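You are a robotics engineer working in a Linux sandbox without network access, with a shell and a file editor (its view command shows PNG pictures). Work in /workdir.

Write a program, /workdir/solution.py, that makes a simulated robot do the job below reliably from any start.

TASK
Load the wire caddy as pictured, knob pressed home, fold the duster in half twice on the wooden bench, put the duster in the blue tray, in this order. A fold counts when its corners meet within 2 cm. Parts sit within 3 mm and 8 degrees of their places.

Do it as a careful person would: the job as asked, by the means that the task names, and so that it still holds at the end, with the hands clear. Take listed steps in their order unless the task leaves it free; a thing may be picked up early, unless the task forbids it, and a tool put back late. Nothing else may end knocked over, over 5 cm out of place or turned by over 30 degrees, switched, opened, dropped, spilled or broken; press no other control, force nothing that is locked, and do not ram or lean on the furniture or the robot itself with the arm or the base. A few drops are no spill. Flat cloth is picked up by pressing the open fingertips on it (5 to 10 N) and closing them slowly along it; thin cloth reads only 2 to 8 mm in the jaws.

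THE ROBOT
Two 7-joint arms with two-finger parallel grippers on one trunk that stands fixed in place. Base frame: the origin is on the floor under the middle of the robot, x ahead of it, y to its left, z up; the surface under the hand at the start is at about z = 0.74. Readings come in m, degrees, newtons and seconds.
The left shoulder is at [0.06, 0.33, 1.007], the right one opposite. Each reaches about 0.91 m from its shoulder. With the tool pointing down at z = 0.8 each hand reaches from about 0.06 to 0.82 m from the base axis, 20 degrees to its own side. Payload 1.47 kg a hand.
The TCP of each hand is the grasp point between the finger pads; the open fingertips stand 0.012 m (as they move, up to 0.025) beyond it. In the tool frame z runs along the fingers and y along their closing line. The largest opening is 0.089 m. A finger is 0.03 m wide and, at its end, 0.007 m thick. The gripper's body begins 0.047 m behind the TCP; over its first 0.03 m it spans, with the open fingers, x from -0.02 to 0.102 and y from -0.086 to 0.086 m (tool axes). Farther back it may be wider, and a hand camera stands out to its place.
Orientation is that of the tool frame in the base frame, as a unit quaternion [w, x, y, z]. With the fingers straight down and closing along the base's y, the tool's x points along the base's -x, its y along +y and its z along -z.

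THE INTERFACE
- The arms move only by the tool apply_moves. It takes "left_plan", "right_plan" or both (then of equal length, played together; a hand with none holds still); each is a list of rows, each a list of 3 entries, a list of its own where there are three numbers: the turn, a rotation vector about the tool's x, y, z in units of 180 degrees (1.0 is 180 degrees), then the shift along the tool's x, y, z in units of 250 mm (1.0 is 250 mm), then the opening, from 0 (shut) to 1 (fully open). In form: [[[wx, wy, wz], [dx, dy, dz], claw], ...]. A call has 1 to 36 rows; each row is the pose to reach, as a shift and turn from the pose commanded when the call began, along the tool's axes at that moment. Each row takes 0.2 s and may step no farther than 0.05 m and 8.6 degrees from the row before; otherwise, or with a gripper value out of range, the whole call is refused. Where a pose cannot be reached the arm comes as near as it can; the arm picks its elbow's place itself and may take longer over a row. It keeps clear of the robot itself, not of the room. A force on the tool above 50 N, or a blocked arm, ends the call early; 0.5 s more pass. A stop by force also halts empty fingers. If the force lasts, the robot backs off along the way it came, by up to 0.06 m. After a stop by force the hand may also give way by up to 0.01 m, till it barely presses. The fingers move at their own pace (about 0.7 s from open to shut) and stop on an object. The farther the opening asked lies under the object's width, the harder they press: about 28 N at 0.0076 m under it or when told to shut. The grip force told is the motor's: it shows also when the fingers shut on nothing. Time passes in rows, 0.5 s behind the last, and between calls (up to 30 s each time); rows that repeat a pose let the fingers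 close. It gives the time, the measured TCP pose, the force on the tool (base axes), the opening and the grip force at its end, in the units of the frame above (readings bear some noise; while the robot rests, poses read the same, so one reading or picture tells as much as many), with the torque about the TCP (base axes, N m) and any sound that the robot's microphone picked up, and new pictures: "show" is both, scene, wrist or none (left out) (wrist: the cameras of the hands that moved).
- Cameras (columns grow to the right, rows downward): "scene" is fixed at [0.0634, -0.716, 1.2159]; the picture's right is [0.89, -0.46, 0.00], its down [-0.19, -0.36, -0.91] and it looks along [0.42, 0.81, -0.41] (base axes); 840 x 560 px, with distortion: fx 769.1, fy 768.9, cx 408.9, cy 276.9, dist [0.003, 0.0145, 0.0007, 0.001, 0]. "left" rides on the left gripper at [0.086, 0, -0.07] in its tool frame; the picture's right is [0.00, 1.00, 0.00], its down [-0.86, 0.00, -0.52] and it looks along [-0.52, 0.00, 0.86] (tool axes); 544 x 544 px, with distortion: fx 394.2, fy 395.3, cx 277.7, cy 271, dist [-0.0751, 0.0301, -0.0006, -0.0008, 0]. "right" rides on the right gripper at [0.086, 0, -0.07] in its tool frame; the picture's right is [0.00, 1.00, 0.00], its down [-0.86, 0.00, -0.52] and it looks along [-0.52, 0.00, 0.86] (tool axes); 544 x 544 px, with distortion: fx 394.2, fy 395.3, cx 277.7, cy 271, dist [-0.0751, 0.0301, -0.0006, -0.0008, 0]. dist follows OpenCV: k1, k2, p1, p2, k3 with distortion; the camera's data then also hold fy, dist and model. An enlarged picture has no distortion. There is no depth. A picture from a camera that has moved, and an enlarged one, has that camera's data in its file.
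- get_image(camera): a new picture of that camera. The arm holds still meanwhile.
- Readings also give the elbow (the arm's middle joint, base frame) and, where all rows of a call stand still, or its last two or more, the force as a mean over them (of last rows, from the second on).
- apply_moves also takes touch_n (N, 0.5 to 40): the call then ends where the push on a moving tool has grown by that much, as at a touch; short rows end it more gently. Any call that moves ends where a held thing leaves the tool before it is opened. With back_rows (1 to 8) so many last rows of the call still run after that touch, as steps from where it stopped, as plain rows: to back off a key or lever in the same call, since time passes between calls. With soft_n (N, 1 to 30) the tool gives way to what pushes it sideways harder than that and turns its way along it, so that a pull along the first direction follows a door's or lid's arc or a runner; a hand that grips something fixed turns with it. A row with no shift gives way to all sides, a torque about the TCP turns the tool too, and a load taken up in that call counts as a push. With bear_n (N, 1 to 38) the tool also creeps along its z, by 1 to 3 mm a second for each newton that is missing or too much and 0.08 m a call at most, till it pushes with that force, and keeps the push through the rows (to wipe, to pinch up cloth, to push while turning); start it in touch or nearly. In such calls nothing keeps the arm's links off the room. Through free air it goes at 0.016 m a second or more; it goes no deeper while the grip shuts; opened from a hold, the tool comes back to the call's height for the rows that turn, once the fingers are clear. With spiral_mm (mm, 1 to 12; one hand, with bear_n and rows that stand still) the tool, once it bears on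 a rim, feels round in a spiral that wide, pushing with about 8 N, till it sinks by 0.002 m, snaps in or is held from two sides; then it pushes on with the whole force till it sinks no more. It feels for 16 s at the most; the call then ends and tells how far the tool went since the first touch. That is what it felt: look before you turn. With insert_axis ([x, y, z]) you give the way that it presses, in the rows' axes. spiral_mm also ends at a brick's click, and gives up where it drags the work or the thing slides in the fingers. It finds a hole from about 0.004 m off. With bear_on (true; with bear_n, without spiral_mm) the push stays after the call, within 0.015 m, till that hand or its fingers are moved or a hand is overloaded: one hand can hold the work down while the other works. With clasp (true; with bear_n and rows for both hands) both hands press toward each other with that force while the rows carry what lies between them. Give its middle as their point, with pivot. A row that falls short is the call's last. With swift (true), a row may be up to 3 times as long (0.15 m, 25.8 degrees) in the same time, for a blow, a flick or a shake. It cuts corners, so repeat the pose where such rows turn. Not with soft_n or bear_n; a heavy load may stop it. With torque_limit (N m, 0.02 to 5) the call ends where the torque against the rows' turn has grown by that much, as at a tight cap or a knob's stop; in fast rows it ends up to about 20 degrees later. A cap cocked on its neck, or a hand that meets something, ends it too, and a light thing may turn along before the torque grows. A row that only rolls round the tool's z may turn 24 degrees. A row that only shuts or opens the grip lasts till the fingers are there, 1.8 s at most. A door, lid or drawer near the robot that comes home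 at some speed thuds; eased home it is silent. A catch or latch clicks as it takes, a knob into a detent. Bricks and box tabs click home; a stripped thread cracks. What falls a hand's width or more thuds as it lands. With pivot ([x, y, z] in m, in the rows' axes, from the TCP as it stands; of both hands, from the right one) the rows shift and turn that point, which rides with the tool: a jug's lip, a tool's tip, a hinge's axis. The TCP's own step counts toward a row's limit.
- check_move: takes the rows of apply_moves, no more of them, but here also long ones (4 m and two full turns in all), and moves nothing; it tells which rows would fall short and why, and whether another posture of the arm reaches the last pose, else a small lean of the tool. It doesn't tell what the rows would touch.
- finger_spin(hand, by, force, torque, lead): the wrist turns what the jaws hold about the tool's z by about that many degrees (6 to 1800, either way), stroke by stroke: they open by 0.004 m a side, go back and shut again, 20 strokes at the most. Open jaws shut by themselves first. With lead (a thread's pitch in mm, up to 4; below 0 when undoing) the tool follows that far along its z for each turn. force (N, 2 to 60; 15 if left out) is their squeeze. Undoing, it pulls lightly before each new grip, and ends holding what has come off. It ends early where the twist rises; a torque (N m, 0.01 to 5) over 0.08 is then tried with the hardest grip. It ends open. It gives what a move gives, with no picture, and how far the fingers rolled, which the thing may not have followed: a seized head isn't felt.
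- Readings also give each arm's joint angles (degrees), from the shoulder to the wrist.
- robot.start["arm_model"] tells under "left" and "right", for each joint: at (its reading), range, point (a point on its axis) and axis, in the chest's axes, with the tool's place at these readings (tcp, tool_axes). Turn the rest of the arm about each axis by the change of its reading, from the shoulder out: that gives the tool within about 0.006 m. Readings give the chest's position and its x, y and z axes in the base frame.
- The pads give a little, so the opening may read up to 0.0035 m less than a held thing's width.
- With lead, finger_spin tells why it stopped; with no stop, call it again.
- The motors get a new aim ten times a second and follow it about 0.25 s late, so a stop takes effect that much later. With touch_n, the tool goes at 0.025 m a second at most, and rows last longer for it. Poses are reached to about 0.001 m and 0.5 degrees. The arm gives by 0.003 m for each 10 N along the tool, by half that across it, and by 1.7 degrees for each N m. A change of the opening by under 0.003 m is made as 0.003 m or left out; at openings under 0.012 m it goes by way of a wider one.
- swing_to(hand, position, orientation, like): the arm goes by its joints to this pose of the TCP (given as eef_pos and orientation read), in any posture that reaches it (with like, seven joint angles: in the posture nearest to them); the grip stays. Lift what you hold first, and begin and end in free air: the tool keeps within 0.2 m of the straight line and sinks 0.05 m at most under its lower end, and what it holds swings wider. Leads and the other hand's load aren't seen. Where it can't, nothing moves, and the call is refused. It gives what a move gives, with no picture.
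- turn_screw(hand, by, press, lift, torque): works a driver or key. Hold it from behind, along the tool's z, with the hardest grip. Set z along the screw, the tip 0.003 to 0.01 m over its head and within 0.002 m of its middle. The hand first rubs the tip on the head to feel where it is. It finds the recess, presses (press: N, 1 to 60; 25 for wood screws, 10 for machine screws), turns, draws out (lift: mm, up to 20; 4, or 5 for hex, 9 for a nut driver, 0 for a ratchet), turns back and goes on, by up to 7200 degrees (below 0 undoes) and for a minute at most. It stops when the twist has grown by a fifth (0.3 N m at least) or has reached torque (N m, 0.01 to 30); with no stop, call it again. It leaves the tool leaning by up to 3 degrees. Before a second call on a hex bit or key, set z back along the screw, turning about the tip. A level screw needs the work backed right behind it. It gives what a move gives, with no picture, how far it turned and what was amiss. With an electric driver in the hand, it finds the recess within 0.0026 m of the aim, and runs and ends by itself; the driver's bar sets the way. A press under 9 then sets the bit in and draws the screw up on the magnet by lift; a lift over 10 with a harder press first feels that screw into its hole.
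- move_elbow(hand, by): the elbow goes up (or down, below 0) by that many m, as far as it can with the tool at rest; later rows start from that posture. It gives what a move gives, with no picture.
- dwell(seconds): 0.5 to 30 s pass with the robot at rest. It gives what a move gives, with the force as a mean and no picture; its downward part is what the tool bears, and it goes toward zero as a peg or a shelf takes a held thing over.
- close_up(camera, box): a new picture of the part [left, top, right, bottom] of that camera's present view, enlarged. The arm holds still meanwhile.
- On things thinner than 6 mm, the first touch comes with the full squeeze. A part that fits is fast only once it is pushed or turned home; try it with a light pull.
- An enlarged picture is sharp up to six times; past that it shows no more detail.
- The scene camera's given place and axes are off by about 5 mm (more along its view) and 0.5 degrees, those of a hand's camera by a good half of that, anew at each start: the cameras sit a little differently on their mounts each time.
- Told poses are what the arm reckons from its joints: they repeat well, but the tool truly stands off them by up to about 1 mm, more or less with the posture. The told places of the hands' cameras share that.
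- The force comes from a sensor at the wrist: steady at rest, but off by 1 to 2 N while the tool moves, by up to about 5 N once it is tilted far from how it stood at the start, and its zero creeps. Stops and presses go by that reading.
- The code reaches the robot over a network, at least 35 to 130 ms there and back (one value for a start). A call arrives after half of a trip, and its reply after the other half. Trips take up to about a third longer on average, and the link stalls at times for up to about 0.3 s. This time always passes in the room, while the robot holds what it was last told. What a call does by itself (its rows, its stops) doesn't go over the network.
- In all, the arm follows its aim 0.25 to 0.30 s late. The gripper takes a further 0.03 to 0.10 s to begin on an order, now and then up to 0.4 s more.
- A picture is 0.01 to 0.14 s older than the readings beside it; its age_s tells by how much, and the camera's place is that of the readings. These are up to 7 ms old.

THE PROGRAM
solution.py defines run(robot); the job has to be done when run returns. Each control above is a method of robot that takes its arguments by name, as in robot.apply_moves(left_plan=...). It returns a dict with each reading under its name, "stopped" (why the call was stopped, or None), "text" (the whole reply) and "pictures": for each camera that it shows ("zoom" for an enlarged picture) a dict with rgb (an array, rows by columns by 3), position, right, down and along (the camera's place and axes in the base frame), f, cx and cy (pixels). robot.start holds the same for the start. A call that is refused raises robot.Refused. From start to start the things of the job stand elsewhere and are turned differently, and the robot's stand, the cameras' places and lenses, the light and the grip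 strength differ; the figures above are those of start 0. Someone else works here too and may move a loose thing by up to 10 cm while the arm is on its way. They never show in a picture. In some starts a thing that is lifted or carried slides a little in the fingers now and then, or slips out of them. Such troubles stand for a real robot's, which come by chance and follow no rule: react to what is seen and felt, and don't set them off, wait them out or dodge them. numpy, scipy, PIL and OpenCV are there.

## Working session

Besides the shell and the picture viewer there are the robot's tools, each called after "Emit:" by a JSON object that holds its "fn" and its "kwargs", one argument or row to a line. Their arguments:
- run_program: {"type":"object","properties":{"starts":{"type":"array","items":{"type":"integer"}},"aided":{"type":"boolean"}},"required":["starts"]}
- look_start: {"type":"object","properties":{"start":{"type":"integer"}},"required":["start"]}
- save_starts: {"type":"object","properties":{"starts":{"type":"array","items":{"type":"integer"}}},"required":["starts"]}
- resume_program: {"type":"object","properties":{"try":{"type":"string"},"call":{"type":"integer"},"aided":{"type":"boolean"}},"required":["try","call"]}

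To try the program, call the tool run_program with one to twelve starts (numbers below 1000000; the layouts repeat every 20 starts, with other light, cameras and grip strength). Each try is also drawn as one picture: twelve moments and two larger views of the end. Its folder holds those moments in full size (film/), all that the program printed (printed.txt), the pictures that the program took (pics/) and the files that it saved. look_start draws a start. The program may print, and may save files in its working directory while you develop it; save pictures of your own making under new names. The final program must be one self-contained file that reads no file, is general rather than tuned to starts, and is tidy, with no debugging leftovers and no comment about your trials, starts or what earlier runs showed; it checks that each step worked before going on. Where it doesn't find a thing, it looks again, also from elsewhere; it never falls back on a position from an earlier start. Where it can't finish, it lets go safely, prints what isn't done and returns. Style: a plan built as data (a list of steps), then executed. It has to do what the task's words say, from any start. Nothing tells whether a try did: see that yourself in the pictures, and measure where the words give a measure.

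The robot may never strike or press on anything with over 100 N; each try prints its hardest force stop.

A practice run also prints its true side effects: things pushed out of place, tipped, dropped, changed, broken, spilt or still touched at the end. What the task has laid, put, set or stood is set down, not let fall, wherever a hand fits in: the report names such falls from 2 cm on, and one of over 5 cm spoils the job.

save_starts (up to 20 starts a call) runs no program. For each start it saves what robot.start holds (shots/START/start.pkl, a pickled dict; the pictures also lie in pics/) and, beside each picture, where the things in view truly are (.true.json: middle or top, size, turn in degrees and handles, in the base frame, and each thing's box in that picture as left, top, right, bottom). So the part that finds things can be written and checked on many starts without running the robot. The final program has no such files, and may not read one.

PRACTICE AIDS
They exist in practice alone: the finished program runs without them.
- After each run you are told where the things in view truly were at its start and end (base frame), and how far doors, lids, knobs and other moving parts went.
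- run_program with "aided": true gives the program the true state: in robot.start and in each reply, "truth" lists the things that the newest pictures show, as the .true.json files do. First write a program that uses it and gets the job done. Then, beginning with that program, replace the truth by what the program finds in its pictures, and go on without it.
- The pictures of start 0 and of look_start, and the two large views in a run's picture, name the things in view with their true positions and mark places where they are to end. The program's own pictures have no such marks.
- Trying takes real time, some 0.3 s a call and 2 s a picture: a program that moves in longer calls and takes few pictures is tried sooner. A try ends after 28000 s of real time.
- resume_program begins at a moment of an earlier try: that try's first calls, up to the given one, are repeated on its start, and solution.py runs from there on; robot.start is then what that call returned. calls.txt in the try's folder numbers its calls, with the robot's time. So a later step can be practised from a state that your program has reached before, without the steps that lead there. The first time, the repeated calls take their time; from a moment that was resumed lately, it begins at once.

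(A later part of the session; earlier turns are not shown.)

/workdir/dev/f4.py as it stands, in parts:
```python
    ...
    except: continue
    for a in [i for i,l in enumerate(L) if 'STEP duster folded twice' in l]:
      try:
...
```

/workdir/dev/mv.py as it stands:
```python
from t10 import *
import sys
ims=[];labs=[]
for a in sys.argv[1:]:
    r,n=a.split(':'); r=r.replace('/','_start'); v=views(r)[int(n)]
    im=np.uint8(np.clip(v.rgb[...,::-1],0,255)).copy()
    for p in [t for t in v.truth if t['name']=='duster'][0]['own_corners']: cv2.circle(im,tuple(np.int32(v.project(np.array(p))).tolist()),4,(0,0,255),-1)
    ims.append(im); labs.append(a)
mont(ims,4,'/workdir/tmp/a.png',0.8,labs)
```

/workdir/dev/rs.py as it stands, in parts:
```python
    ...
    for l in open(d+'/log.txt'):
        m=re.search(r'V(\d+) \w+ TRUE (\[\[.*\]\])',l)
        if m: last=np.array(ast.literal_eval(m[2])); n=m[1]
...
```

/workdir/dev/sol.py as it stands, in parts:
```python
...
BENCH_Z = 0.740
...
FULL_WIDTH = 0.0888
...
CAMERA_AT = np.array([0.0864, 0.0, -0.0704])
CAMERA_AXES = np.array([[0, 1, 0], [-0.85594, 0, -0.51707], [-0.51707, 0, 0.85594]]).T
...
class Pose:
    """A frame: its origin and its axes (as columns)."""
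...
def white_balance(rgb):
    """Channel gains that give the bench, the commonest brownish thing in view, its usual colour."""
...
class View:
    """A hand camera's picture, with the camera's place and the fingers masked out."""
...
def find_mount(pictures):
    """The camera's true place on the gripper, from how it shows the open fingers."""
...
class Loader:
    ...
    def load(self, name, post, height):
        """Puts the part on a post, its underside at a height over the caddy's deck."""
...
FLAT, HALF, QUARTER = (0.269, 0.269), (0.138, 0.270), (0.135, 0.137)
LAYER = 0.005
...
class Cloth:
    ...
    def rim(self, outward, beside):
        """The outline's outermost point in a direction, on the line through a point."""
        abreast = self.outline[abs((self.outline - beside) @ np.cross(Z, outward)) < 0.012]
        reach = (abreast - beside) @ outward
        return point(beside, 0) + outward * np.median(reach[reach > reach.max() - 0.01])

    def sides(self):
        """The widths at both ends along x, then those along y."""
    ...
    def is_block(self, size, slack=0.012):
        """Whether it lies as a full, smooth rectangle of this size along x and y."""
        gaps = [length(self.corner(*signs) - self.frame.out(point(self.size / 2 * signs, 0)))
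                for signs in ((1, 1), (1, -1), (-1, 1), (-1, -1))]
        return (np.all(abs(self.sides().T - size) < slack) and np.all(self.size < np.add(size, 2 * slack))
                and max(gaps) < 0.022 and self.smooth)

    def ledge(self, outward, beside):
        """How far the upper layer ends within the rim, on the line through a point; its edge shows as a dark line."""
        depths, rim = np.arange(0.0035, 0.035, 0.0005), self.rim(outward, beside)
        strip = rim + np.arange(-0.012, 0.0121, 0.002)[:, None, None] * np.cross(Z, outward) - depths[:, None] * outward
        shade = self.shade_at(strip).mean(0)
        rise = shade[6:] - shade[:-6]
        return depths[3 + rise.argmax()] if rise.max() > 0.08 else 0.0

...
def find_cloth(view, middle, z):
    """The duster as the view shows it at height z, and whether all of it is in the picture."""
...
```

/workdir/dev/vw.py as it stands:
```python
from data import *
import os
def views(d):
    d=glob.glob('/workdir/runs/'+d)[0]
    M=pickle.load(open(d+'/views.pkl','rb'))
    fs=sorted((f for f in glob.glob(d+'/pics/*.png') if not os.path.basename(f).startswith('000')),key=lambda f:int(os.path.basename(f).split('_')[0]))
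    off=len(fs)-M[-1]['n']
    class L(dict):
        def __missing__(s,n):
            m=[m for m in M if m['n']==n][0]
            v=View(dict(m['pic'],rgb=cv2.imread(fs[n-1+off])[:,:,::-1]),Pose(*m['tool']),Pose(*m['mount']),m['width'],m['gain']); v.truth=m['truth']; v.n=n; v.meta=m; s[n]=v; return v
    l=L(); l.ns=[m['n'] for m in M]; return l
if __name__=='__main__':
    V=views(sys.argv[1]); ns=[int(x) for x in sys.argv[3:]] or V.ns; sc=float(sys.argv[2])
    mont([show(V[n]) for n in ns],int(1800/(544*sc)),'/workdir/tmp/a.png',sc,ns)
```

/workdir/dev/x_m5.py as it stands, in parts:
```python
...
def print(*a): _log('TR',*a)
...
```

View /tmp/mo.png

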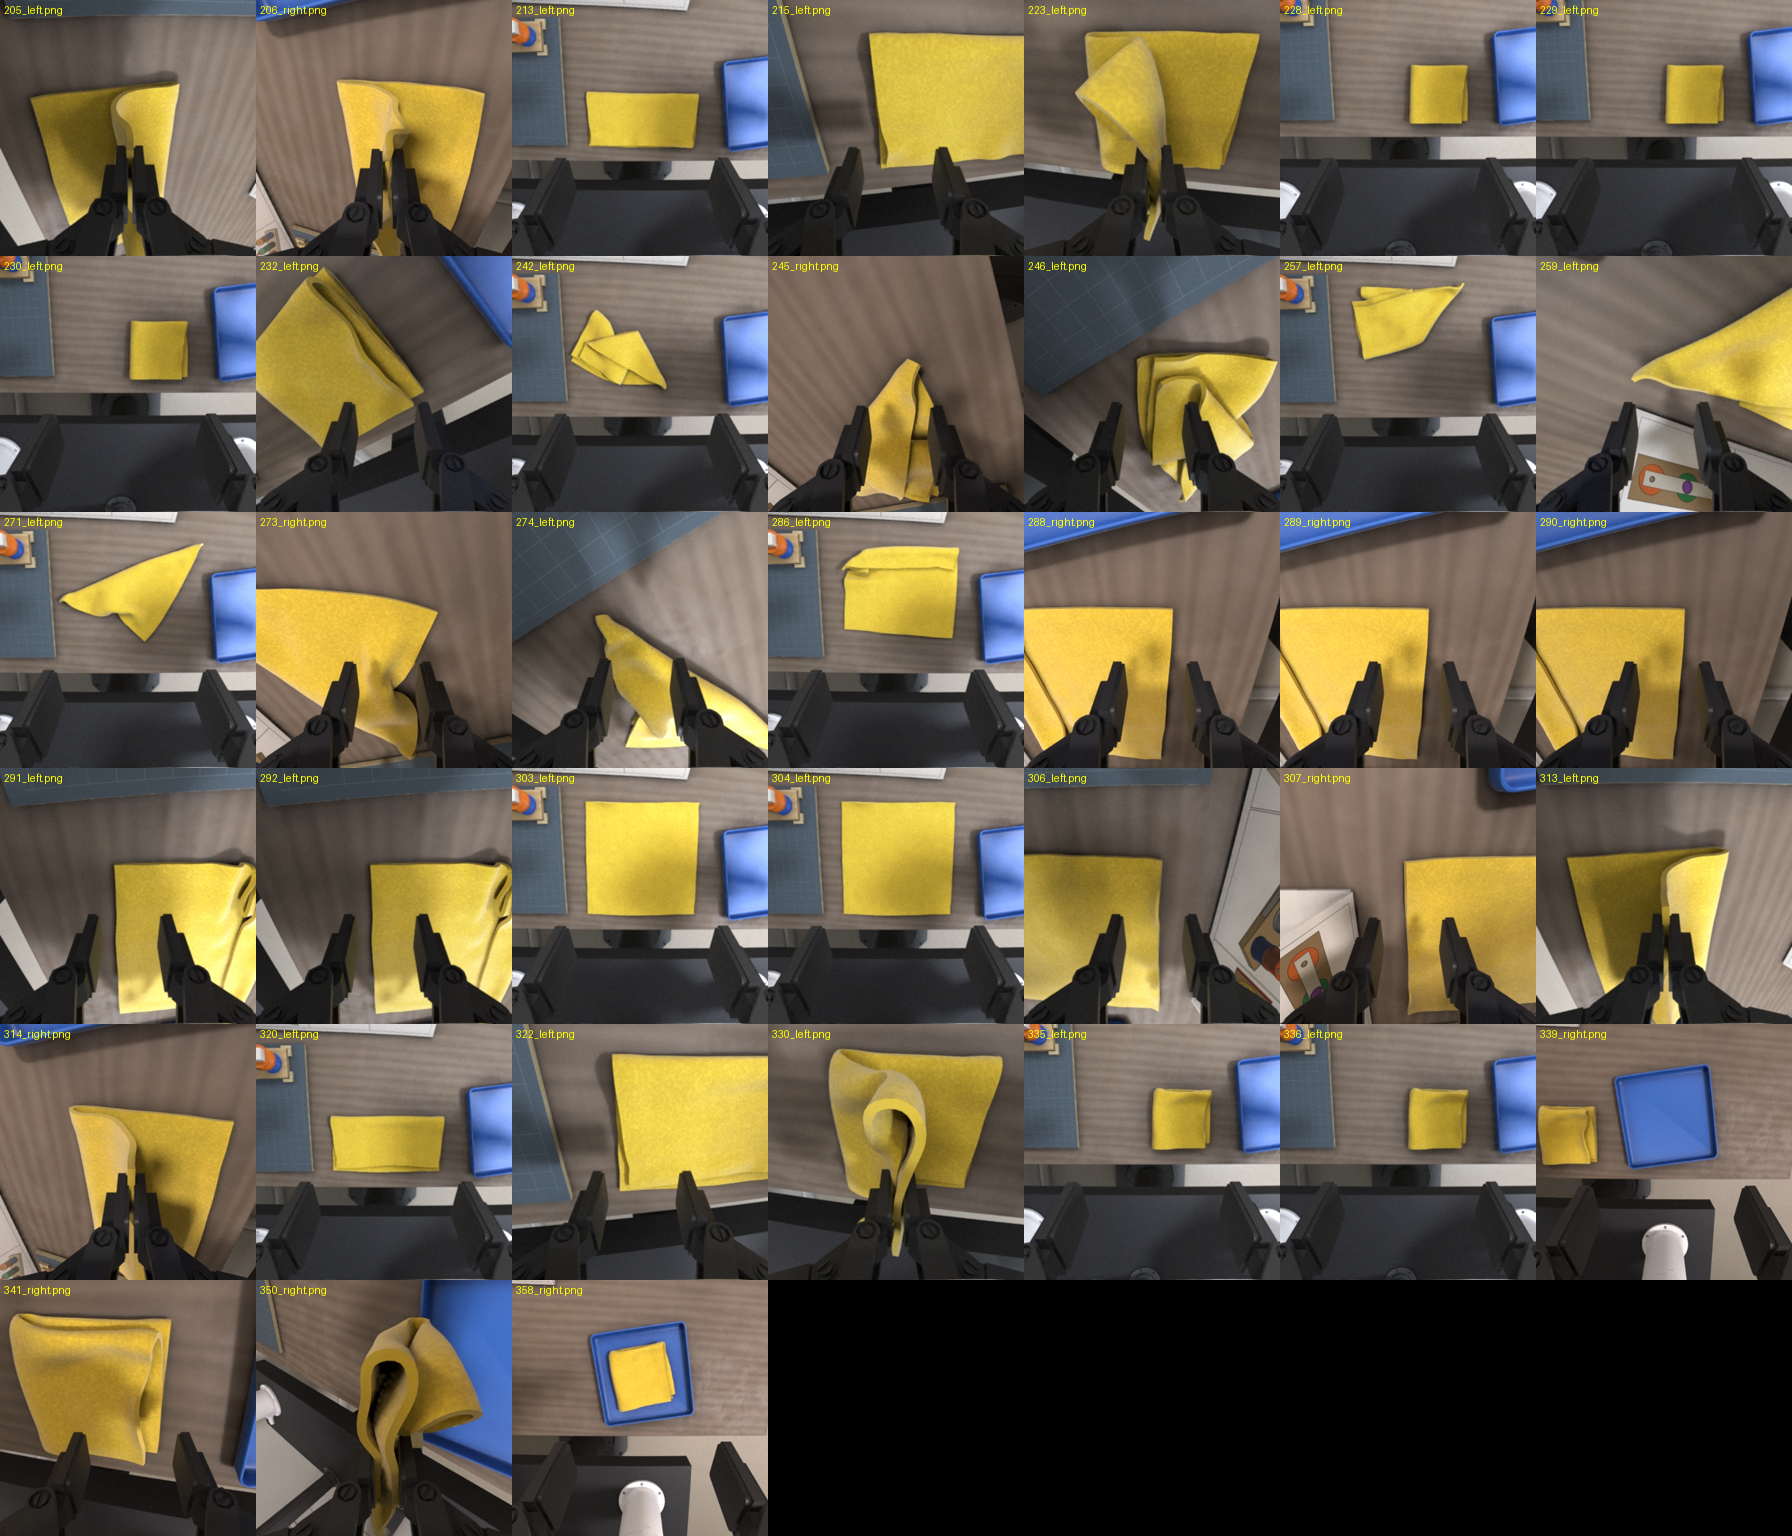

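```bash
cd /workdir/dev; cat t10.py | head -40; cat ../runs/048_start415/pics/228_left.json; cat > off.py <<'E'
import json,glob,numpy as np
from PIL import Image
from sol import *
def pic(run,n):
    f=glob.glob(f'/workdir/runs/{run}/pics/{n:03d}_*.png') if isinstance(n,int) else [f'/workdir/runs/{run}/pics/{n}.png']
    p=json.load(open(f[0][:-4]+'.json')); p=p.get('camera',p) if not 'f' in p else p
    p['rgb']=np.array(Image.open(f[0]).convert('RGB')); p['side']=f[0][:-4].split('_')[-1]; return p
_c={}
def calib(run,side):
    if (run,side) not in _c:
        fs=sorted(glob.glob(f'/workdir/runs/{run}/pics/*_{side}.png'))
        a,b=pic(run,fs[1].split('/')[-1][:-4]),pic(run,'000_'+side)
        _c[run,side]=find_mount([a,b]),white_balance(a['rgb'])
    return _c[run,side]
def view(run,n,width=FULL_WIDTH,board=None):
    p=pic(run,n); m,g=calib(run,p['side'])
    axes=Rotation.from_matrix(np.array([p['right'],p['down'],p['along']]).T@CAMERA_AXES.T).as_matrix()
    return View(p,Pose(np.array(p['position'])-axes@CAMERA_AT,axes),m,width,g,board)
E
cat > a1.py <<'E'
from off import *
r='048_start415'
cloth,_=find_cloth(view(r,213),np.array([0.4,-0.05]),BENCH_Z+2*LAYER)
folded,_=find_cloth(view(r,228),np.array([0.4,-0.05]),BENCH_Z+3*LAYER)
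ahead,left=cloth.frame.axes[:,0],cloth.frame.axes[:,1]
nh=cloth.frame.at-ahead*0.045
print(cloth.size,folded.size,folded.sides(),folded.is_block(QUARTER),folded.creased,(folded.frame.at-cloth.frame.at)@ahead,(cloth.rim(-left,nh)-folded.rim(-left,nh))@left)
E
python3 a1.py
python3 - <<'E'
import glob,re
for d in sorted(glob.glob('/workdir/runs/03[6-9]*')+glob.glob('/workdir/runs/04[0-3]*')):
    try: L=open(d+'/log.txt').read().split('\n')
    except: continue
    out=[]
    for i,l in enumerate(L):
        if ' scoop ' in l and '->' in l and ' fg l' in L[i-1]:
            ws=[re.search(r' w([\d.]+)',x) for x in (L[i-1],L[i+1])]
            out.append('/'.join(w[1] if w else '-' for w in ws))
    print(d[-12:].replace('start',''),*out,end=' | ')
E
```

```text
from vw import *
import time
def jig(run):
    import re
    c=re.findall(r'caddy \(([-\d.]+) ([-\d.]+) ([-\d.]+) h([-\d.]+)',open(glob.glob('/workdir/runs/'+run)[0]+'/log.txt').read())[-1]
    return Jig(Pose(np.array([float(x) for x in c[:3]])/1000,turn(Z*float(c[3]))))
if __name__=='__main__':
  for run,jr in (('012_start20',)*2,('012_start22',)*2,('012_start35',)*2,('013_start22','012_start22')):
    V=views(run); J=jig(jr); tr=None
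    for n in V.ns:
        v=V[n]; T=[t for t in v.truth if t['name']=='blue tray']
        if T:
            t0=time.time(); c=np.array(T[0].get('centre',T[0].get('top'))); r=find_tray(v,c+[.02,.02,0],J)
            print(run,n,'tray',None if r is None else (np.round((r.at-c)[:2]*1000),round(heading(r.axes[:,0]))),T[0]['yaw'],'%.1fs'%(time.time()-t0))
        if v.camera.at[2]>1.1 and n>5 or run[:3]=='013' and n in(1,5,9):
            c,w=find_cloth(v,v.camera.at,.75)
            if c is not None and w: print(run,n,'cloth',np.round(c.size*1000),'creased %.3f'%c.creased)
{"position": [0.3539, -0.0278, 1.1927], "right": [0.0015, -1.0, -0.0003], "down": [-0.9843, -0.0016, 0.1768], "along": [-0.1768, 0.0001, -0.9843], "f": 394.2, "cx": 277.7, "cy": 271.0, "fy": 395.3, "dist": [-0.0751, 0.0301, -0.0006, -0.0008, 0], "model": "radial", "age_s": 0.038}[0.13825053 0.27384306] [0.14       0.14167129] [[0.13810948 0.13900494]
 [0.13297435 0.14118273]] True 0.0 -0.0012739461836608298 0.006018595957734023
036_220 7.6/7.1 | 036_221 7.6/6.8 | 036_222 10.0/9.5 | 036_223 7.2/6.5 | 036_224 7.2/6.8 | 036_225 8.4/7.6 | 036_226 10.4/9.2 | 036_227 8.0/7.2 | 036_228 8.2/7.0 | 036_229 8.8/6.8 | 036_230 10.1/9.1 | 036_236 7.9/7.3 | 037_240 7.3/6.8 7.9/7.7 | 037_241 | 037_242 10.9/10.9 9.6/9.3 | 037_243 7.6/7.2 9.1/8.0 | 037_245 9.2/8.0 9.2/8.4 9.2/8.4 | 037_247 7.7/7.1 10.9/10.4 | 037_249 10.1/9.1 9.6/7.9 | 037_252 9.2/8.3 9.2/7.9 | 037_256 7.2/6.8 8.8/8.4 | 038_241 | 039_240 | 040_260 7.9/7.2 | 040_261 7.6/6.9 | 040_262 7.3/6.4 | 040_263 7.0/6.7 | 040_264 8.0/7.2 10.0/9.6 | 040_265 9.6/9.2 | 040_266 9.2/8.0 | 040_267 8.4/7.1 | 040_268 8.0/7.6 10.1/8.8 | 040_269 10.1/10.1 6.1/5.0 | 040_270 9.0/8.0 | 040_276 7.2/6.8 | 041_280 9.7/8.8 | 041_281 10.0/9.6 | 041_282 | 041_283 | 041_284 10.9/10.4 |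 041_285 7.6/7.1 | 041_286 7.5/7.1 | 041_287 7.7/7.3 9.1/8.4 | 041_288 7.3/6.8 | 041_289 10.1/9.5 | 041_290 10.0/10.0 | 041_291 9.2/7.9 | 042_282 | 042_283 7.2/6.8 | 042_287 9.1/8.4 | 042_292 7.6/7.2 | 042_293 9.6/9.0 | 042_294 7.2/6.8 | 042_295 8.0/7.3 | 042_296 8.4/7.6 | 042_297 8.7/8.4 | 042_298 7.9/7.2 | 042_299 9.6/8.1 | 042_307 10.0/8.4 | 043_282 | 043_300 | 043_303 | 043_305 | 043_308 | 043_311 | 043_312 | 043_314 | 043_319 | 043_327 | 
```

```bash
cd /workdir/dev; cat vw.py; cat > a2.py <<'E'
from vw import *
import re,ast
from multiprocessing import Pool
def one(d):
    res=[]
    try: L=open(d+'/log.txt').read().split('\n')
    except: return res
    run=d.split('/')[-1]; V=None
    idx=[i for i,l in enumerate(L) if 'STEP duster folded twice' in l]
    for i in idx:
        j=next((k for k in range(i+1,len(L)) if '===' in L[k]),len(L)); B=L[i:j]
        sees=[(k,B[k-1]) for k,l in enumerate(B) if ' see ' in l and 'TRUE' in B[k-1]]
        sc=[k for k,l in enumerate(B) if ' scoop ' in l and '->' in l]
        if not sc or len(sees)<2: continue
        ws=[re.search(r' w([\d.]+)',x) for x in (B[sc[0]-1],B[sc[0]+1])]
        a,b=[re.search(r'V(\d+) \w+ TRUE (\[\[.*\]\])',s[1]) for s in (sees[0],sees[-1])]
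        c0,c1=np.array(ast.literal_eval(a[2])),np.array(ast.literal_eval(b[2]))
        V=V or views(run)
        cloth,_=find_cloth(V[int(a[1])],c0.mean(0)/1000+[.06,0,0],BENCH_Z+2*LAYER); folded,_=find_cloth(V[int(b[1])],c1.mean(0)/1000+[.06,.06,0],BENCH_Z+3*LAYER)
        if cloth is None or folded is None: continue
        ahead,left=cloth.frame.axes[:,0],cloth.frame.axes[:,1]; nh=cloth.frame.at-ahead*0.045
        o=np.argsort(c1[:,2]); c=c1[o]; sp=np.linalg.norm(c[:,None,:2]-c[:,:2],axis=-1).max()
        try: sh=(cloth.rim(-left,nh)-folded.rim(-left,nh))@left; led=folded.ledge(-left,nh)
        except Exception: sh=led=np.nan
        res.append('%s w%s/%s blk%d size%s dx%+.0f shift%+.1f ledge%.1f | spread %.0f dy%s dx%s lowmoved%+d %s'%(run.replace('start',''),ws[0] and ws[0][1],ws[1] and ws[1][1],folded.is_block(QUARTER),np.round(folded.size*1000),(folded.frame.at-cloth.frame.at)@ahead*1000,sh*1000,led*1000,sp,(c[1:,1]-c[0,1]).tolist(),(c[1:,0]-c[0,0]).tolist(),(c1-c0)[o[0],1],'FAIL' if any('FAILED' in x for x in B) else ''))
    return res
if __name__=='__main__':
    with Pool(8) as p:
        for r in p.map(one,sorted(glob.glob('/workdir/runs/03[3-9]*')+glob.glob('/workdir/runs/04[0-3]*'))):
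            for x in r: print(x)
E
nproc; python3 a2.py
```

```text
from data import *
import os
def views(d):
    d=glob.glob('/workdir/runs/'+d)[0]
    M=pickle.load(open(d+'/views.pkl','rb'))
    fs=sorted((f for f in glob.glob(d+'/pics/*.png') if not os.path.basename(f).startswith('000')),key=lambda f:int(os.path.basename(f).split('_')[0]))
    off=len(fs)-M[-1]['n']
    class L(dict):
        def __missing__(s,n):
            m=[m for m in M if m['n']==n][0]
            v=View(dict(m['pic'],rgb=cv2.imread(fs[n-1+off])[:,:,::-1]),Pose(*m['tool']),Pose(*m['mount']),m['width'],m['gain']); v.truth=m['truth']; v.n=n; v.meta=m; s[n]=v; return v
    l=L(); l.ns=[m['n'] for m in M]; return l
if __name__=='__main__':
    V=views(sys.argv[1]); ns=[int(x) for x in sys.argv[3:]] or V.ns; sc=float(sys.argv[2])
    mont([show(V[n]) for n in ns],int(1800/(544*sc)),'/workdir/tmp/a.png',sc,ns)
2
037_240 w7.3/6.8 blk1 size[139. 148.] dx-1 shift+23.6 ledge0.0 | spread 28 dy[-28, 0, -21] dx[1, -3, 2] lowmoved+1 FAIL
037_240 w7.9/7.7 blk1 size[143. 146.] dx-1 shift+3.3 ledge17.0 | spread 21 dy[-3, 6, -10] dx[15, 6, 19] lowmoved+4 
037_242 w10.9/10.9 blk1 size[139. 148.] dx-1 shift+18.2 ledge0.0 | spread 28 dy[4, -24, -13] dx[-4, 0, 0] lowmoved+4 FAIL
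037_242 w9.6/9.3 blk1 size[147. 141.] dx-1 shift+1.0 ledge15.0 | spread 23 dy[10, 17, 0] dx[18, 4, 20] lowmoved+1 
037_243 w7.6/7.2 blk1 size[141. 148.] dx-2 shift+20.2 ledge0.0 | spread 28 dy[-3, -28, -19] dx[1, 2, -1] lowmoved+1 FAIL
037_243 w9.1/8.0 blk1 size[138. 142.] dx-0 shift-0.8 ledge12.5 | spread 13 dy[2, -1, 12] dx[4, 6, 4] lowmoved+4 
037_245 w9.2/8.0 blk1 size[139. 150.] dx-3 shift+19.2 ledge11.0 | spread 27 dy[2, -25, -12] dx[-4, 1, -1] lowmoved+4 FAIL
037_245 w9.2/8.4 blk0 size[151. 138.] dx-2 shift-2.1 ledge11.5 | spread 27 dy[10, 2, 17] dx[18, 22, -1] lowmoved+2 FAIL
037_245 w9.2/8.4 blk1 size[147. 143.] dx-2 shift+1.2 ledge14.0 | spread 27 dy[4, -3, 14] dx[17, 21, 0] lowmoved+3 
037_247 w7.7/7.1 blk1 size[140. 147.] dx-2 shift+15.6 ledge0.0 | spread 24 dy[-1, -23, -13] dx[10, 5, 1] lowmoved+5 FAIL
037_247 w10.9/10.4 blk1 size[145. 143.] dx-3 shift+0.6 ledge16.0 | spread 26 dy[7, -1, 15] dx[6, 11, -9] lowmoved+4 
037_249 w9.6/7.9 blk1 size[138. 139.] dx-1 shift-0.5 ledge13.0 | spread 16 dy[6, 2, 16] dx[2, 6, 1] lowmoved+1 
037_252 w9.2/7.9 blk1 size[136. 140.] dx-1 shift+0.9 ledge13.5 | spread 14 dy[2, -2, 12] dx[3, 0, 1] lowmoved+3 
037_256 w7.2/6.8 blk1 size[144. 146.] dx-2 shift+21.9 ledge0.0 | spread 24 dy[0, -24, -18] dx[-3, -4, -4] lowmoved+0 FAIL
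037_256 w8.8/8.4 blk1 size[140. 137.] dx-2 shift-1.7 ledge11.0 | spread 14 dy[3, 2, 14] dx[4, 5, -3] lowmoved+2 
040_260 w7.9/7.2 blk1 size[137. 140.] dx-1 shift+1.7 ledge0.0 | spread 12 dy[2, -2, 9] dx[-4, -2, 2] lowmoved+2 
040_261 w7.6/6.9 blk1 size[138. 140.] dx+1 shift+2.1 ledge10.0 | spread 12 dy[-1, -4, 5] dx[-6, -3, 4] lowmoved+0 
040_262 w7.3/6.4 blk1 size[138. 147.] dx-0 shift+1.1 ledge24.0 | spread 27 dy[1, -5, 20] dx[10, 17, 8] lowmoved+3 
040_263 w7.0/6.7 blk1 size[143. 144.] dx-2 shift+3.2 ledge10.0 | spread 17 dy[3, -5, 6] dx[9, 16, 5] lowmoved+1 
040_264 w8.0/7.2 blk1 size[142. 146.] dx-2 shift+20.9 ledge5.0 | spread 26 dy[-25, 1, -18] dx[1, -4, -4] lowmoved+0 FAIL
040_264 w10.0/9.6 blk1 size[141. 138.] dx-2 shift-0.7 ledge12.5 | spread 13 dy[7, 1, 13] dx[3, 4, -1] lowmoved+3 
040_265 w9.6/9.2 blk1 size[141. 142.] dx-1 shift+1.7 ledge14.0 | spread 20 dy[5, -2, 14] dx[12, 15, 3] lowmoved+2 
040_266 w9.2/8.0 blk1 size[136. 140.] dx-1 shift+1.5 ledge13.5 | spread 13 dy[4, 0, 13] dx[-7, -5, -3] lowmoved+2 
040_267 w8.4/7.1 blk1 size[138. 144.] dx-1 shift+2.4 ledge18.0 | spread 22 dy[10, -5, 16] dx[-7, 1, -5] lowmoved+4 
040_268 w8.0/7.6 blk1 size[140. 146.] dx-2 shift+16.8 ledge0.0 | spread 27 dy[3, -24, -14] dx[-7, -5, -5] lowmoved+5 FAIL
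040_268 w10.1/8.8 blk1 size[141. 143.] dx-2 shift+2.5 ledge13.5 | spread 18 dy[5, -3, 10] dx[9, 17, 5] lowmoved+3 
040_269 w10.1/10.1 blk1 size[142. 147.] dx-4 shift+18.1 ledge10.0 | spread 26 dy[3, -23, -11] dx[-7, -6, -7] lowmoved+4 FAIL
040_269 w6.1/5.0 blk1 size[139. 142.] dx-2 shift-3.7 ledge18.5 | spread 21 dy[3, 4, 20] dx[-3, -2, 7] lowmoved+2 
040_270 w9.0/8.0 blk1 size[138. 141.] dx-2 shift+1.5 ledge14.5 | spread 13 dy[3, -3, 10] dx[-4, -3, -2] lowmoved+3 
040_276 w7.2/6.8 blk1 size[139. 141.] dx-2 shift+2.9 ledge11.0 | spread 11 dy[-1, -5, 6] dx[-2, -1, -2] lowmoved+1 
041_280 w9.7/8.8 blk1 size[137. 140.] dx-2 shift-0.7 ledge10.5 | spread 11 dy[-1, -4, 6] dx[-5, -4, 0] lowmoved+3 
041_281 w10.0/9.6 blk1 size[137. 138.] dx-1 shift+0.9 ledge11.5 | spread 11 dy[3, 0, 11] dx[-4, -2, 1] lowmoved+1 
041_284 w10.9/10.4 blk1 size[138. 138.] dx-1 shift+1.7 ledge10.5 | spread 11 dy[2, -1, 10] dx[-4, -5, -3] lowmoved+1 
041_285 w7.6/7.1 blk1 size[138. 140.] dx-0 shift+1.5 ledge11.0 | spread 11 dy[1, -4, 6] dx[-5, -1, 3] lowmoved+4 
041_286 w7.5/7.1 blk1 size[138. 139.] dx-1 shift+1.2 ledge0.0 | spread 11 dy[3, -2, 9] dx[-7, -5, -4] lowmoved+3 
041_287 w7.7/7.3 blk0 size[138. 144.] dx-2 shift+4.9 ledge0.0 | spread 16 dy[1, -6, 9] dx[3, 8, 4] lowmoved+2 FAIL
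041_287 w9.1/8.4 blk1 size[138. 144.] dx-1 shift+0.7 ledge14.5 | spread 21 dy[4, -5, 12] dx[2, 15, 2] lowmoved+5 
041_288 w7.3/6.8 blk1 size[139. 141.] dx-1 shift+2.7 ledge12.0 | spread 12 dy[-2, -6, 4] dx[-6, -3, 4] lowmoved+1 
041_289 w10.1/9.5 blk1 size[140. 138.] dx-2 shift+0.5 ledge11.0 | spread 12 dy[2, 1, 11] dx[-5, -7, -5] lowmoved+1 
041_290 w10.0/10.0 blk1 size[139. 139.] dx-2 shift-0.4 ledge14.0 | spread 13 dy[3, -1, 12] dx[-5, -5, -5] lowmoved+3 
041_291 w9.2/7.9 blk1 size[138. 140.] dx-1 shift+0.8 ledge13.0 | spread 14 dy[5, -1, 13] dx[-6, -4, -6] lowmoved+2 
042_283 w7.2/6.8 blk1 size[138. 138.] dx-1 shift-1.0 ledge10.0 | spread 9 dy[1, -3, 6] dx[-6, -5, -3] lowmoved+5 
042_287 w9.1/8.4 blk1 size[138. 141.] dx-1 shift-0.3 ledge14.5 | spread 15 dy[4, -3, 12] dx[-5, 0, -3] lowmoved+4 
042_292 w7.6/7.2 blk1 size[138. 139.] dx-0 shift+0.7 ledge11.5 | spread 9 dy[4, -1, 8] dx[-6, -4, -1] lowmoved+2 
042_293 w9.6/9.0 blk1 size[138. 139.] dx-2 shift+0.2 ledge11.0 | spread 10 dy[2, -1, 9] dx[-5, -5, -3] lowmoved+2 
042_294 w7.2/6.8 blk1 size[137. 140.] dx-2 shift-0.2 ledge13.5 | spread 13 dy[1, -3, 10] dx[-7, -6, -3] lowmoved+3 
042_295 w8.0/7.3 blk1 size[137. 141.] dx-2 shift+1.7 ledge13.0 | spread 11 dy[3, -3, 7] dx[-3, -2, 2] lowmoved+2 
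042_296 w8.4/7.6 blk1 size[139. 140.] dx-3 shift+1.9 ledge12.5 | spread 12 dy[1, -3, 9] dx[-4, -1, -3] lowmoved+3 
042_297 w8.7/8.4 blk1 size[140. 139.] dx-2 shift+1.9 ledge13.0 | spread 19 dy[5, 2, 15] dx[-8, -10, -11] lowmoved+0 
042_298 w7.9/7.2 blk1 size[137. 140.] dx-1 shift+1.5 ledge11.5 | spread 10 dy[0, -2, 7] dx[-5, -5, -1] lowmoved+1 
042_299 w9.6/8.1 blk1 size[138. 138.] dx-1 shift+0.5 ledge0.0 | spread 13 dy[6, -1, 12] dx[-7, -4, -4] lowmoved+2 
042_307 w10.0/8.4 blk1 size[136. 140.] dx-1 shift+1.7 ledge13.5 | spread 13 dy[6, -2, 11] dx[-6, -2, 1] lowmoved+2 
```

```bash
cd /workdir; awk '/STEP duster folded twice/,/END/' runs/036_start229/log.txt | cut -c1-190 | head -40; ls runs/036_start229/pics | grep png | tail -22 | tr '\n' ' '; sed -n 168,182p runs/048_start416/calls.txt | tr '\n' ';'
```

```text
  96.0 === STEP duster folded twice real 241
  99.9    mv r <329.6 -468.0 1021.5 y170 l-0.2,0.0> F[0.2, -0.3, 0.2] w36.4 J16,-42,-32  
 103.0    mv l <409.1 -35.7 1095.9 y180 l0.2,-21.2> F[-0.3, 0.1, -0.2] w88.4 J153,20,-111  
 106.6    SWING l <409.0 -35.8 1095.8 y180 l0.1,-21.4> F[-0.8, 0.4, 0.3] w88.4 J33,-6,18  
 106.6   V16 left TRUE [[337, 98, 746], [345, -170, 748], [343, -168, 754], [334, 85, 750]] 0.5 0.763
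 106.6 see 2 -> Cloth (403.5 -36.3 0.0 h2.1 l0.0,0.0) size [138. 271.] sides [136. 134. 268. 268.] area 0.0358 cr 0.000
 106.6 is_block Cloth (403.5 -36.3 0.0 h2.1 l0.0,0.0) size [138. 271.] sides [136. 134. 268. 268.] area 0.0358 cr 0.000 [0.138 0.27] -> True
 110.0    mv l <386.2 82.9 826.6 y-178 l-6.8,0.1> F[-0.5, 0.0, 0.1] w52.4 J29,0,5  
 110.0   V17 left TRUE [[337, 98, 746], [345, -170, 748], [343, -168, 754], [334, 85, 750]] 0.5 0.763
 110.0 shows_in V17 -> True
 111.3    mv l <387.6 80.9 791.4 y-178 l-6.8,-0.3> F[-0.2, 0.3, 0.1] w52.4 J29,6,6  
 113.2    mv l <387.2 81.5 765.9 y-178 l-6.8,-0.6> F[-1.0, 0.6, 3.7] w52.4 J29,10,6 {'touch_n': 12} 
 113.2 come_down -> None
 114.5    fg l <387.3 81.5 765.7 y-178 l-6.6,-0.5> F[-2.1, 1.7, 7.5] w52.8 J29,10,6 {'bear_n': 7} 
 119.0    fg l <388.7 70.4 766.8 y-178 l-27.9,-1.3> F[-1.2, 4.5, 8.5] w8.8 J6,12,28  
 119.0 scoop -> None
 122.1    mv l <394.4 -105.7 838.8 y-178 l9.4,0.7> F[-0.4, 0.0, -0.8] w6.8 J38,30,19  
 122.1   V18 left TRUE [[359, -87, 830], [343, -167, 748], [342, -165, 754], [343, -104, 847]] 0.26 0.848
 122.1 edge_shift [0.3976, -0.1716, 0.0] -0.0035
 124.7    mv l <396.2 -134.2 786.2 y-178 l21.9,0.6> F[0.2, -1.3, 2.1] w6.8 J48,48,15  
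 126.3    fg l <395.4 -133.8 785.5 y-178 l22.0,0.7> F[-0.3, -0.2, 0.1] w36.0 J48,48,15  
 128.6    mv l <396.1 -152.3 899.7 y-178 l22.0,0.7> F[-0.4, 0.0, -0.8] w36.0 J51,46,15  
 128.6 fold_over -> None
 128.6 fold_twice -> None
 128.6 === STEP duster in the tray real 312
 130.6    mv l <347.0 -35.5 1095.9 y-180 l0.0,-21.1> F[-0.7, 0.3, -0.1] w88.8 J42,-12,16  
 130.6   V19 left TRUE [[347, -167, 764], [340, -161, 744], [339, -160, 750], [343, -175, 758]] 0.26 0.774
 130.6 see 3 -> Cloth (403.8 -106.2 0.0 h2.2 l0.0,0.0) size [140. 142.] sides [138. 136. 135. 140.] area 0.0186 cr 0.000
 130.6 is_block Cloth (403.8 -106.2 0.0 h2.2 l0.0,0.0) size [140. 142.] sides [138. 136. 135. 140.] area 0.0186 cr 0.000 [0.135 0.137] -> True
 134.3    mv l <330.0 469.5 1019.2 y-150 l-0.0,-0.4> F[-0.3, 0.0, -0.2] w88.8 J19,-44,-34  
 135.8    mv r <375.7 -348.1 1095.6 y180 l-0.4,-21.1> F[0.0, -0.2, 0.1] w88.8 J22,-52,-16  
 135.8   V20 right TRUE [[347, -167, 764], [340, -161, 744], [339, -160, 750], [343, -175, 758]] 0.26 0.774
 135.8 find_tray [0.4318, -0.3479] -> (434.8 -347.9 744.0 h0.0 l0.0,0.0)
 140.0    mv r <398.7 -162.2 828.4 y-178 l10.9,0.3> F[-0.1, -0.1, 0.1] w58.0 J41,-5,-19  
 140.0   V21 right TRUE [[347, -167, 764], [340, -161, 744], [339, -160, 750], [343, -175, 758]] 0.26 0.774
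 140.0 shows_in V21 -> True
 141.3    mv r <398.1 -162.9 793.1 y-178 l10.9,0.2> F[0.2, -0.1, 0.0] w58.0 J42,0,-18  
 143.2    mv r <398.4 -162.8 768.3 y-178 l10.8,0.6> F[-0.9, -1.2, 3.6] w58.0 J42,6,-17 {'touch_n': 12} 
 143.2 come_down -> None
 144.4    fg r <398.5 -162.6 767.6 y-178 l10.8,0.5> F[-2.0, -1.1, 7.7] w58.4 J42,6,-16 {'bear_n': 8} 
005_left.png 007_left.png 009_left.png 012_left.png 015_right.png 020_left.png 023_right.png 024_left.png 037_left.png 038_left.png 041_left.png 042_right.png 048_left.png 049_right.png 059_left.png 061_left.png 070_left.png 076_left.png 080_right.png 082_right.png 092_right.png 100_right.png 168 306.1 s get_image;169 309.5 s apply_moves;170 309.5 s get_image;171 310.7 s apply_moves;172 312.3 s apply_moves;173 313.5 s apply_moves;174 317.1 s apply_moves;175 318.3 s apply_moves;176 321.5 s apply_moves;177 324.4 s apply_moves;178 325.9 s apply_moves;179 328.4 s apply_moves;180 330.3 s apply_moves;181 330.4 s get_image;182 330.7 s get_image;
```

```bash
cd /workdir; python3 - <<'E'
import glob,re,ast,numpy as np
for d in sorted(glob.glob('/workdir/runs/0[234]*')):
    try: L=open(d+'/log.txt').read().split('\n')
    except: continue
    for i,l in enumerate(L):
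        if ' scoop ' in l and '->' in l and ' fg l' in L[i-1] and i+2<len(L):
            ws=[re.search(r' w([\d.]+)',x) for x in (L[i-1],L[i+1])]
            m=re.search(r'TRUE (\[\[.*\]\])',L[i+2])
            if m and all(ws):
                c=np.array(ast.literal_eval(m[1])); up=(c[:,2]>785).sum()
                a,b=float(ws[0][1]),float(ws[1][1])
                if up!=2 or a-b>1.5 or b<6.4: print(d[-12:],a,b,up,c.tolist())
E
grep -h "not in the fingers" -B3 runs/0[34]*/log.txt | grep -v "^--" | cut -c1-170 | head -50
```

```text
025_start121 10.8 9.2 2 [[295, -31, 823], [292, -119, 745], [289, -121, 751], [290, -52, 840]]
025_start122 9.5 7.6 2 [[399, 57, 826], [391, -28, 745], [388, -28, 751], [397, 51, 838]]
030_start141 8.8 6.4 2 [[306, -22, 793], [292, -110, 744], [289, -109, 750], [296, -30, 823]]
030_start146 8.7 6.5 2 [[305, 85, 797], [288, -5, 744], [287, -6, 750], [293, 73, 830]]
030_start158 9.7 8.0 2 [[346, 17, 822], [342, -71, 746], [336, -67, 750], [346, 9, 835]]
031_start180 10.5 8.7 2 [[287, 75, 824], [292, -6, 748], [282, 6, 750], [295, 79, 822]]
031_start180 10.5 8.7 2 [[285, 75, 822], [291, -3, 748], [281, 9, 750], [293, 78, 822]]
031_start181 9.9 8.0 2 [[307, -22, 826], [290, -110, 743], [289, -110, 749], [303, -29, 839]]
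031_start196 6.8 4.8 2 [[300, -94, 824], [289, -179, 746], [286, -176, 751], [294, -98, 827]]
031_start196 6.8 6.0 2 [[290, -96, 822], [289, -177, 747], [284, -171, 750], [294, -88, 827]]
031_start196 6.8 4.8 2 [[289, -102, 816], [289, -174, 747], [284, -169, 750], [297, -88, 823]]
031_start201 6.5 5.3 2 [[307, -12, 823], [292, -111, 748], [291, -108, 753], [305, -26, 828]]
031_start201 7.2 6.0 2 [[305, -8, 817], [293, -105, 749], [288, -98, 752], [301, -22, 825]]
031_start206 9.6 8.0 2 [[290, 79, 822], [288, 0, 747], [283, 8, 752], [297, 82, 821]]
031_start206 10.0 8.4 2 [[290, 83, 820], [288, 3, 747], [283, 12, 752], [298, 86, 819]]
036_start229 8.8 6.8 2 [[359, -87, 830], [343, -167, 748], [342, -165, 754], [343, -104, 847]]
037_start249 9.6 7.9 2 [[349, -96, 839], [343, -163, 757], [339, -170, 747], [357, -79, 832]]
040_start269 6.1 5.0 2 [[339, -166, 746], [336, -163, 753], [337, -106, 836], [347, -99, 830]]
 429.5 come_down -> None
 430.7    fg r <343.6 -120.5 767.5 y-180 l10.8,0.0> F[-3.5, -2.9, 10.9] w58.8 J66,2,-29 {'bear_n': 8} 
 435.8    fg r <344.2 -108.8 770.0 y-180 l36.3,-0.1> F[-0.2, -1.8, 9.4] w7.6 J56,4,-28  
 435.8 !! scoop SETBACK the duster is not in the fingers
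 439.6    fg r <344.8 -107.9 772.8 y-180 l36.2,-0.1> F[-0.2, -0.8, 2.2] w36.4 J56,3,-28  
 442.0    mv r <341.6 -140.0 892.9 y-180 l36.1,-0.2> F[0.4, -0.6, -0.4] w36.4 J39,-27,-21  
 442.0      OFF right <344.7 -137.4 900.0 y-180 l36.2,-0.1> [39.6 -27.7 -21.9 161.6 40.3 38.7 -12.1] 
 442.0 !! FAILED Setback('the duster is not in the fingers')
 236.6    mv r <562.9 51.0 770.3 y77 l0.7,3.7> F[-0.1, 0.0, 1.2] w39.5 J16,50,27 {'touch_n': 7} 
 236.6 come_down -> None
 241.5    fg r <547.3 55.7 770.6 y77 l1.0,3.6> F[0.7, -0.6, 6.9] w0.0 J16,48,27 {'bear_n': 7} 
 241.5 !! pinch SETBACK the duster is not in the fingers
 244.4    fg r <548.1 55.6 772.0 y77 l1.0,3.6> F[0.1, -0.2, 0.4] w35.7 J16,48,27  
 246.7    mv r <548.4 54.6 893.8 y77 l1.0,3.6> F[0.1, 0.2, -0.5] w36.1 J16,38,29  
 246.7      OFF right <551.2 54.8 900.0 y77 l1.0,3.6> [16.6 38.5 29.2 79.2 -15.8 68.9 149.4] 
 246.7 !! FAILED Setback('the duster is not in the fingers')
```

```bash
cd /workdir; for r in 030_start141 030_start146; do awk '/STEP duster folded twice/,/END/' runs/$r/log.txt | grep "TRUE\|is_block\|FAILED\|STEP" | cut -c1-170 | head -9; done; cd dev; python3 - <<'E'
import re,subprocess
a=[]
for r in ('030_start141','030_start146'):
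    L=open(f'/workdir/runs/{r}/log.txt').read().split('\n')
    i=[k for k,l in enumerate(L) if ' scoop ' in l and '->' in l][0]
    vs=[re.search(r'V(\d+) \w+ TRUE',l)[1] for l in L[i:] if 'TRUE' in l][:2]
    a+=[r+':'+v for v in vs]
subprocess.run(['python3','mv.py']+a)
E
```

```text
 387.2 === STEP duster folded twice real 909
 393.4   V48 left TRUE [[290, 154, 747], [293, -112, 744], [290, -111, 750], [287, 148, 753]] 0.52 0.76
 393.4 is_block Cloth (354.8 18.6 0.0 h0.5 l0.0,0.0) size [138. 273.] sides [137. 137. 271. 266.] area 0.0365 cr 0.000 [0.138 0.27] -> True
 396.7   V49 left TRUE [[290, 154, 747], [293, -112, 744], [290, -111, 750], [287, 148, 753]] 0.52 0.76
 407.8   V50 left TRUE [[306, -22, 793], [292, -110, 744], [289, -109, 750], [296, -30, 823]] 0.25 0.835
 414.1 === STEP duster in the tray real 995
 417.9   V51 left TRUE [[285, -118, 760], [288, -109, 743], [284, -108, 748], [286, -131, 755]] 0.26 0.771
 417.9 is_block Cloth (350.8 -61.4 0.0 h0.0 l0.0,0.0) size [138. 148.] sides [137. 136. 141. 147.] area 0.0196 cr 0.000 [0.135 0.137] -> True
 423.0   V52 right TRUE [[285, -118, 760], [288, -109, 743], [284, -108, 748], [286, -131, 755]] 0.26 0.771
 324.7 === STEP duster folded twice real 771
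 335.3   V44 left TRUE [[289, 260, 747], [289, -7, 744], [287, -7, 750], [286, 253, 752]] 0.5 0.76
 335.3 is_block Cloth (353.9 123.6 0.0 h0.0 l0.0,0.0) size [139. 273.] sides [137. 136. 272. 267.] area 0.0364 cr 0.000 [0.138 0.27] -> True
 338.8   V45 left TRUE [[289, 260, 747], [289, -7, 744], [287, -7, 750], [286, 253, 752]] 0.5 0.76
 350.1   V46 left TRUE [[305, 85, 797], [288, -5, 744], [287, -6, 750], [293, 73, 830]] 0.24 0.837
 356.3 === STEP duster in the tray real 849
 358.1   V47 left TRUE [[285, -16, 760], [286, -5, 743], [284, -5, 748], [284, -24, 754]] 0.27 0.772
 358.1 is_block Cloth (348.0 43.4 0.0 h0.6 l0.0,0.0) size [139. 145.] sides [138. 135. 140. 143.] area 0.0192 cr 0.000 [0.135 0.137] -> True
 363.6   V48 right TRUE [[285, -16, 760], [286, -5, 743], [284, -5, 748], [284, -24, 754]] 0.27 0.772
```

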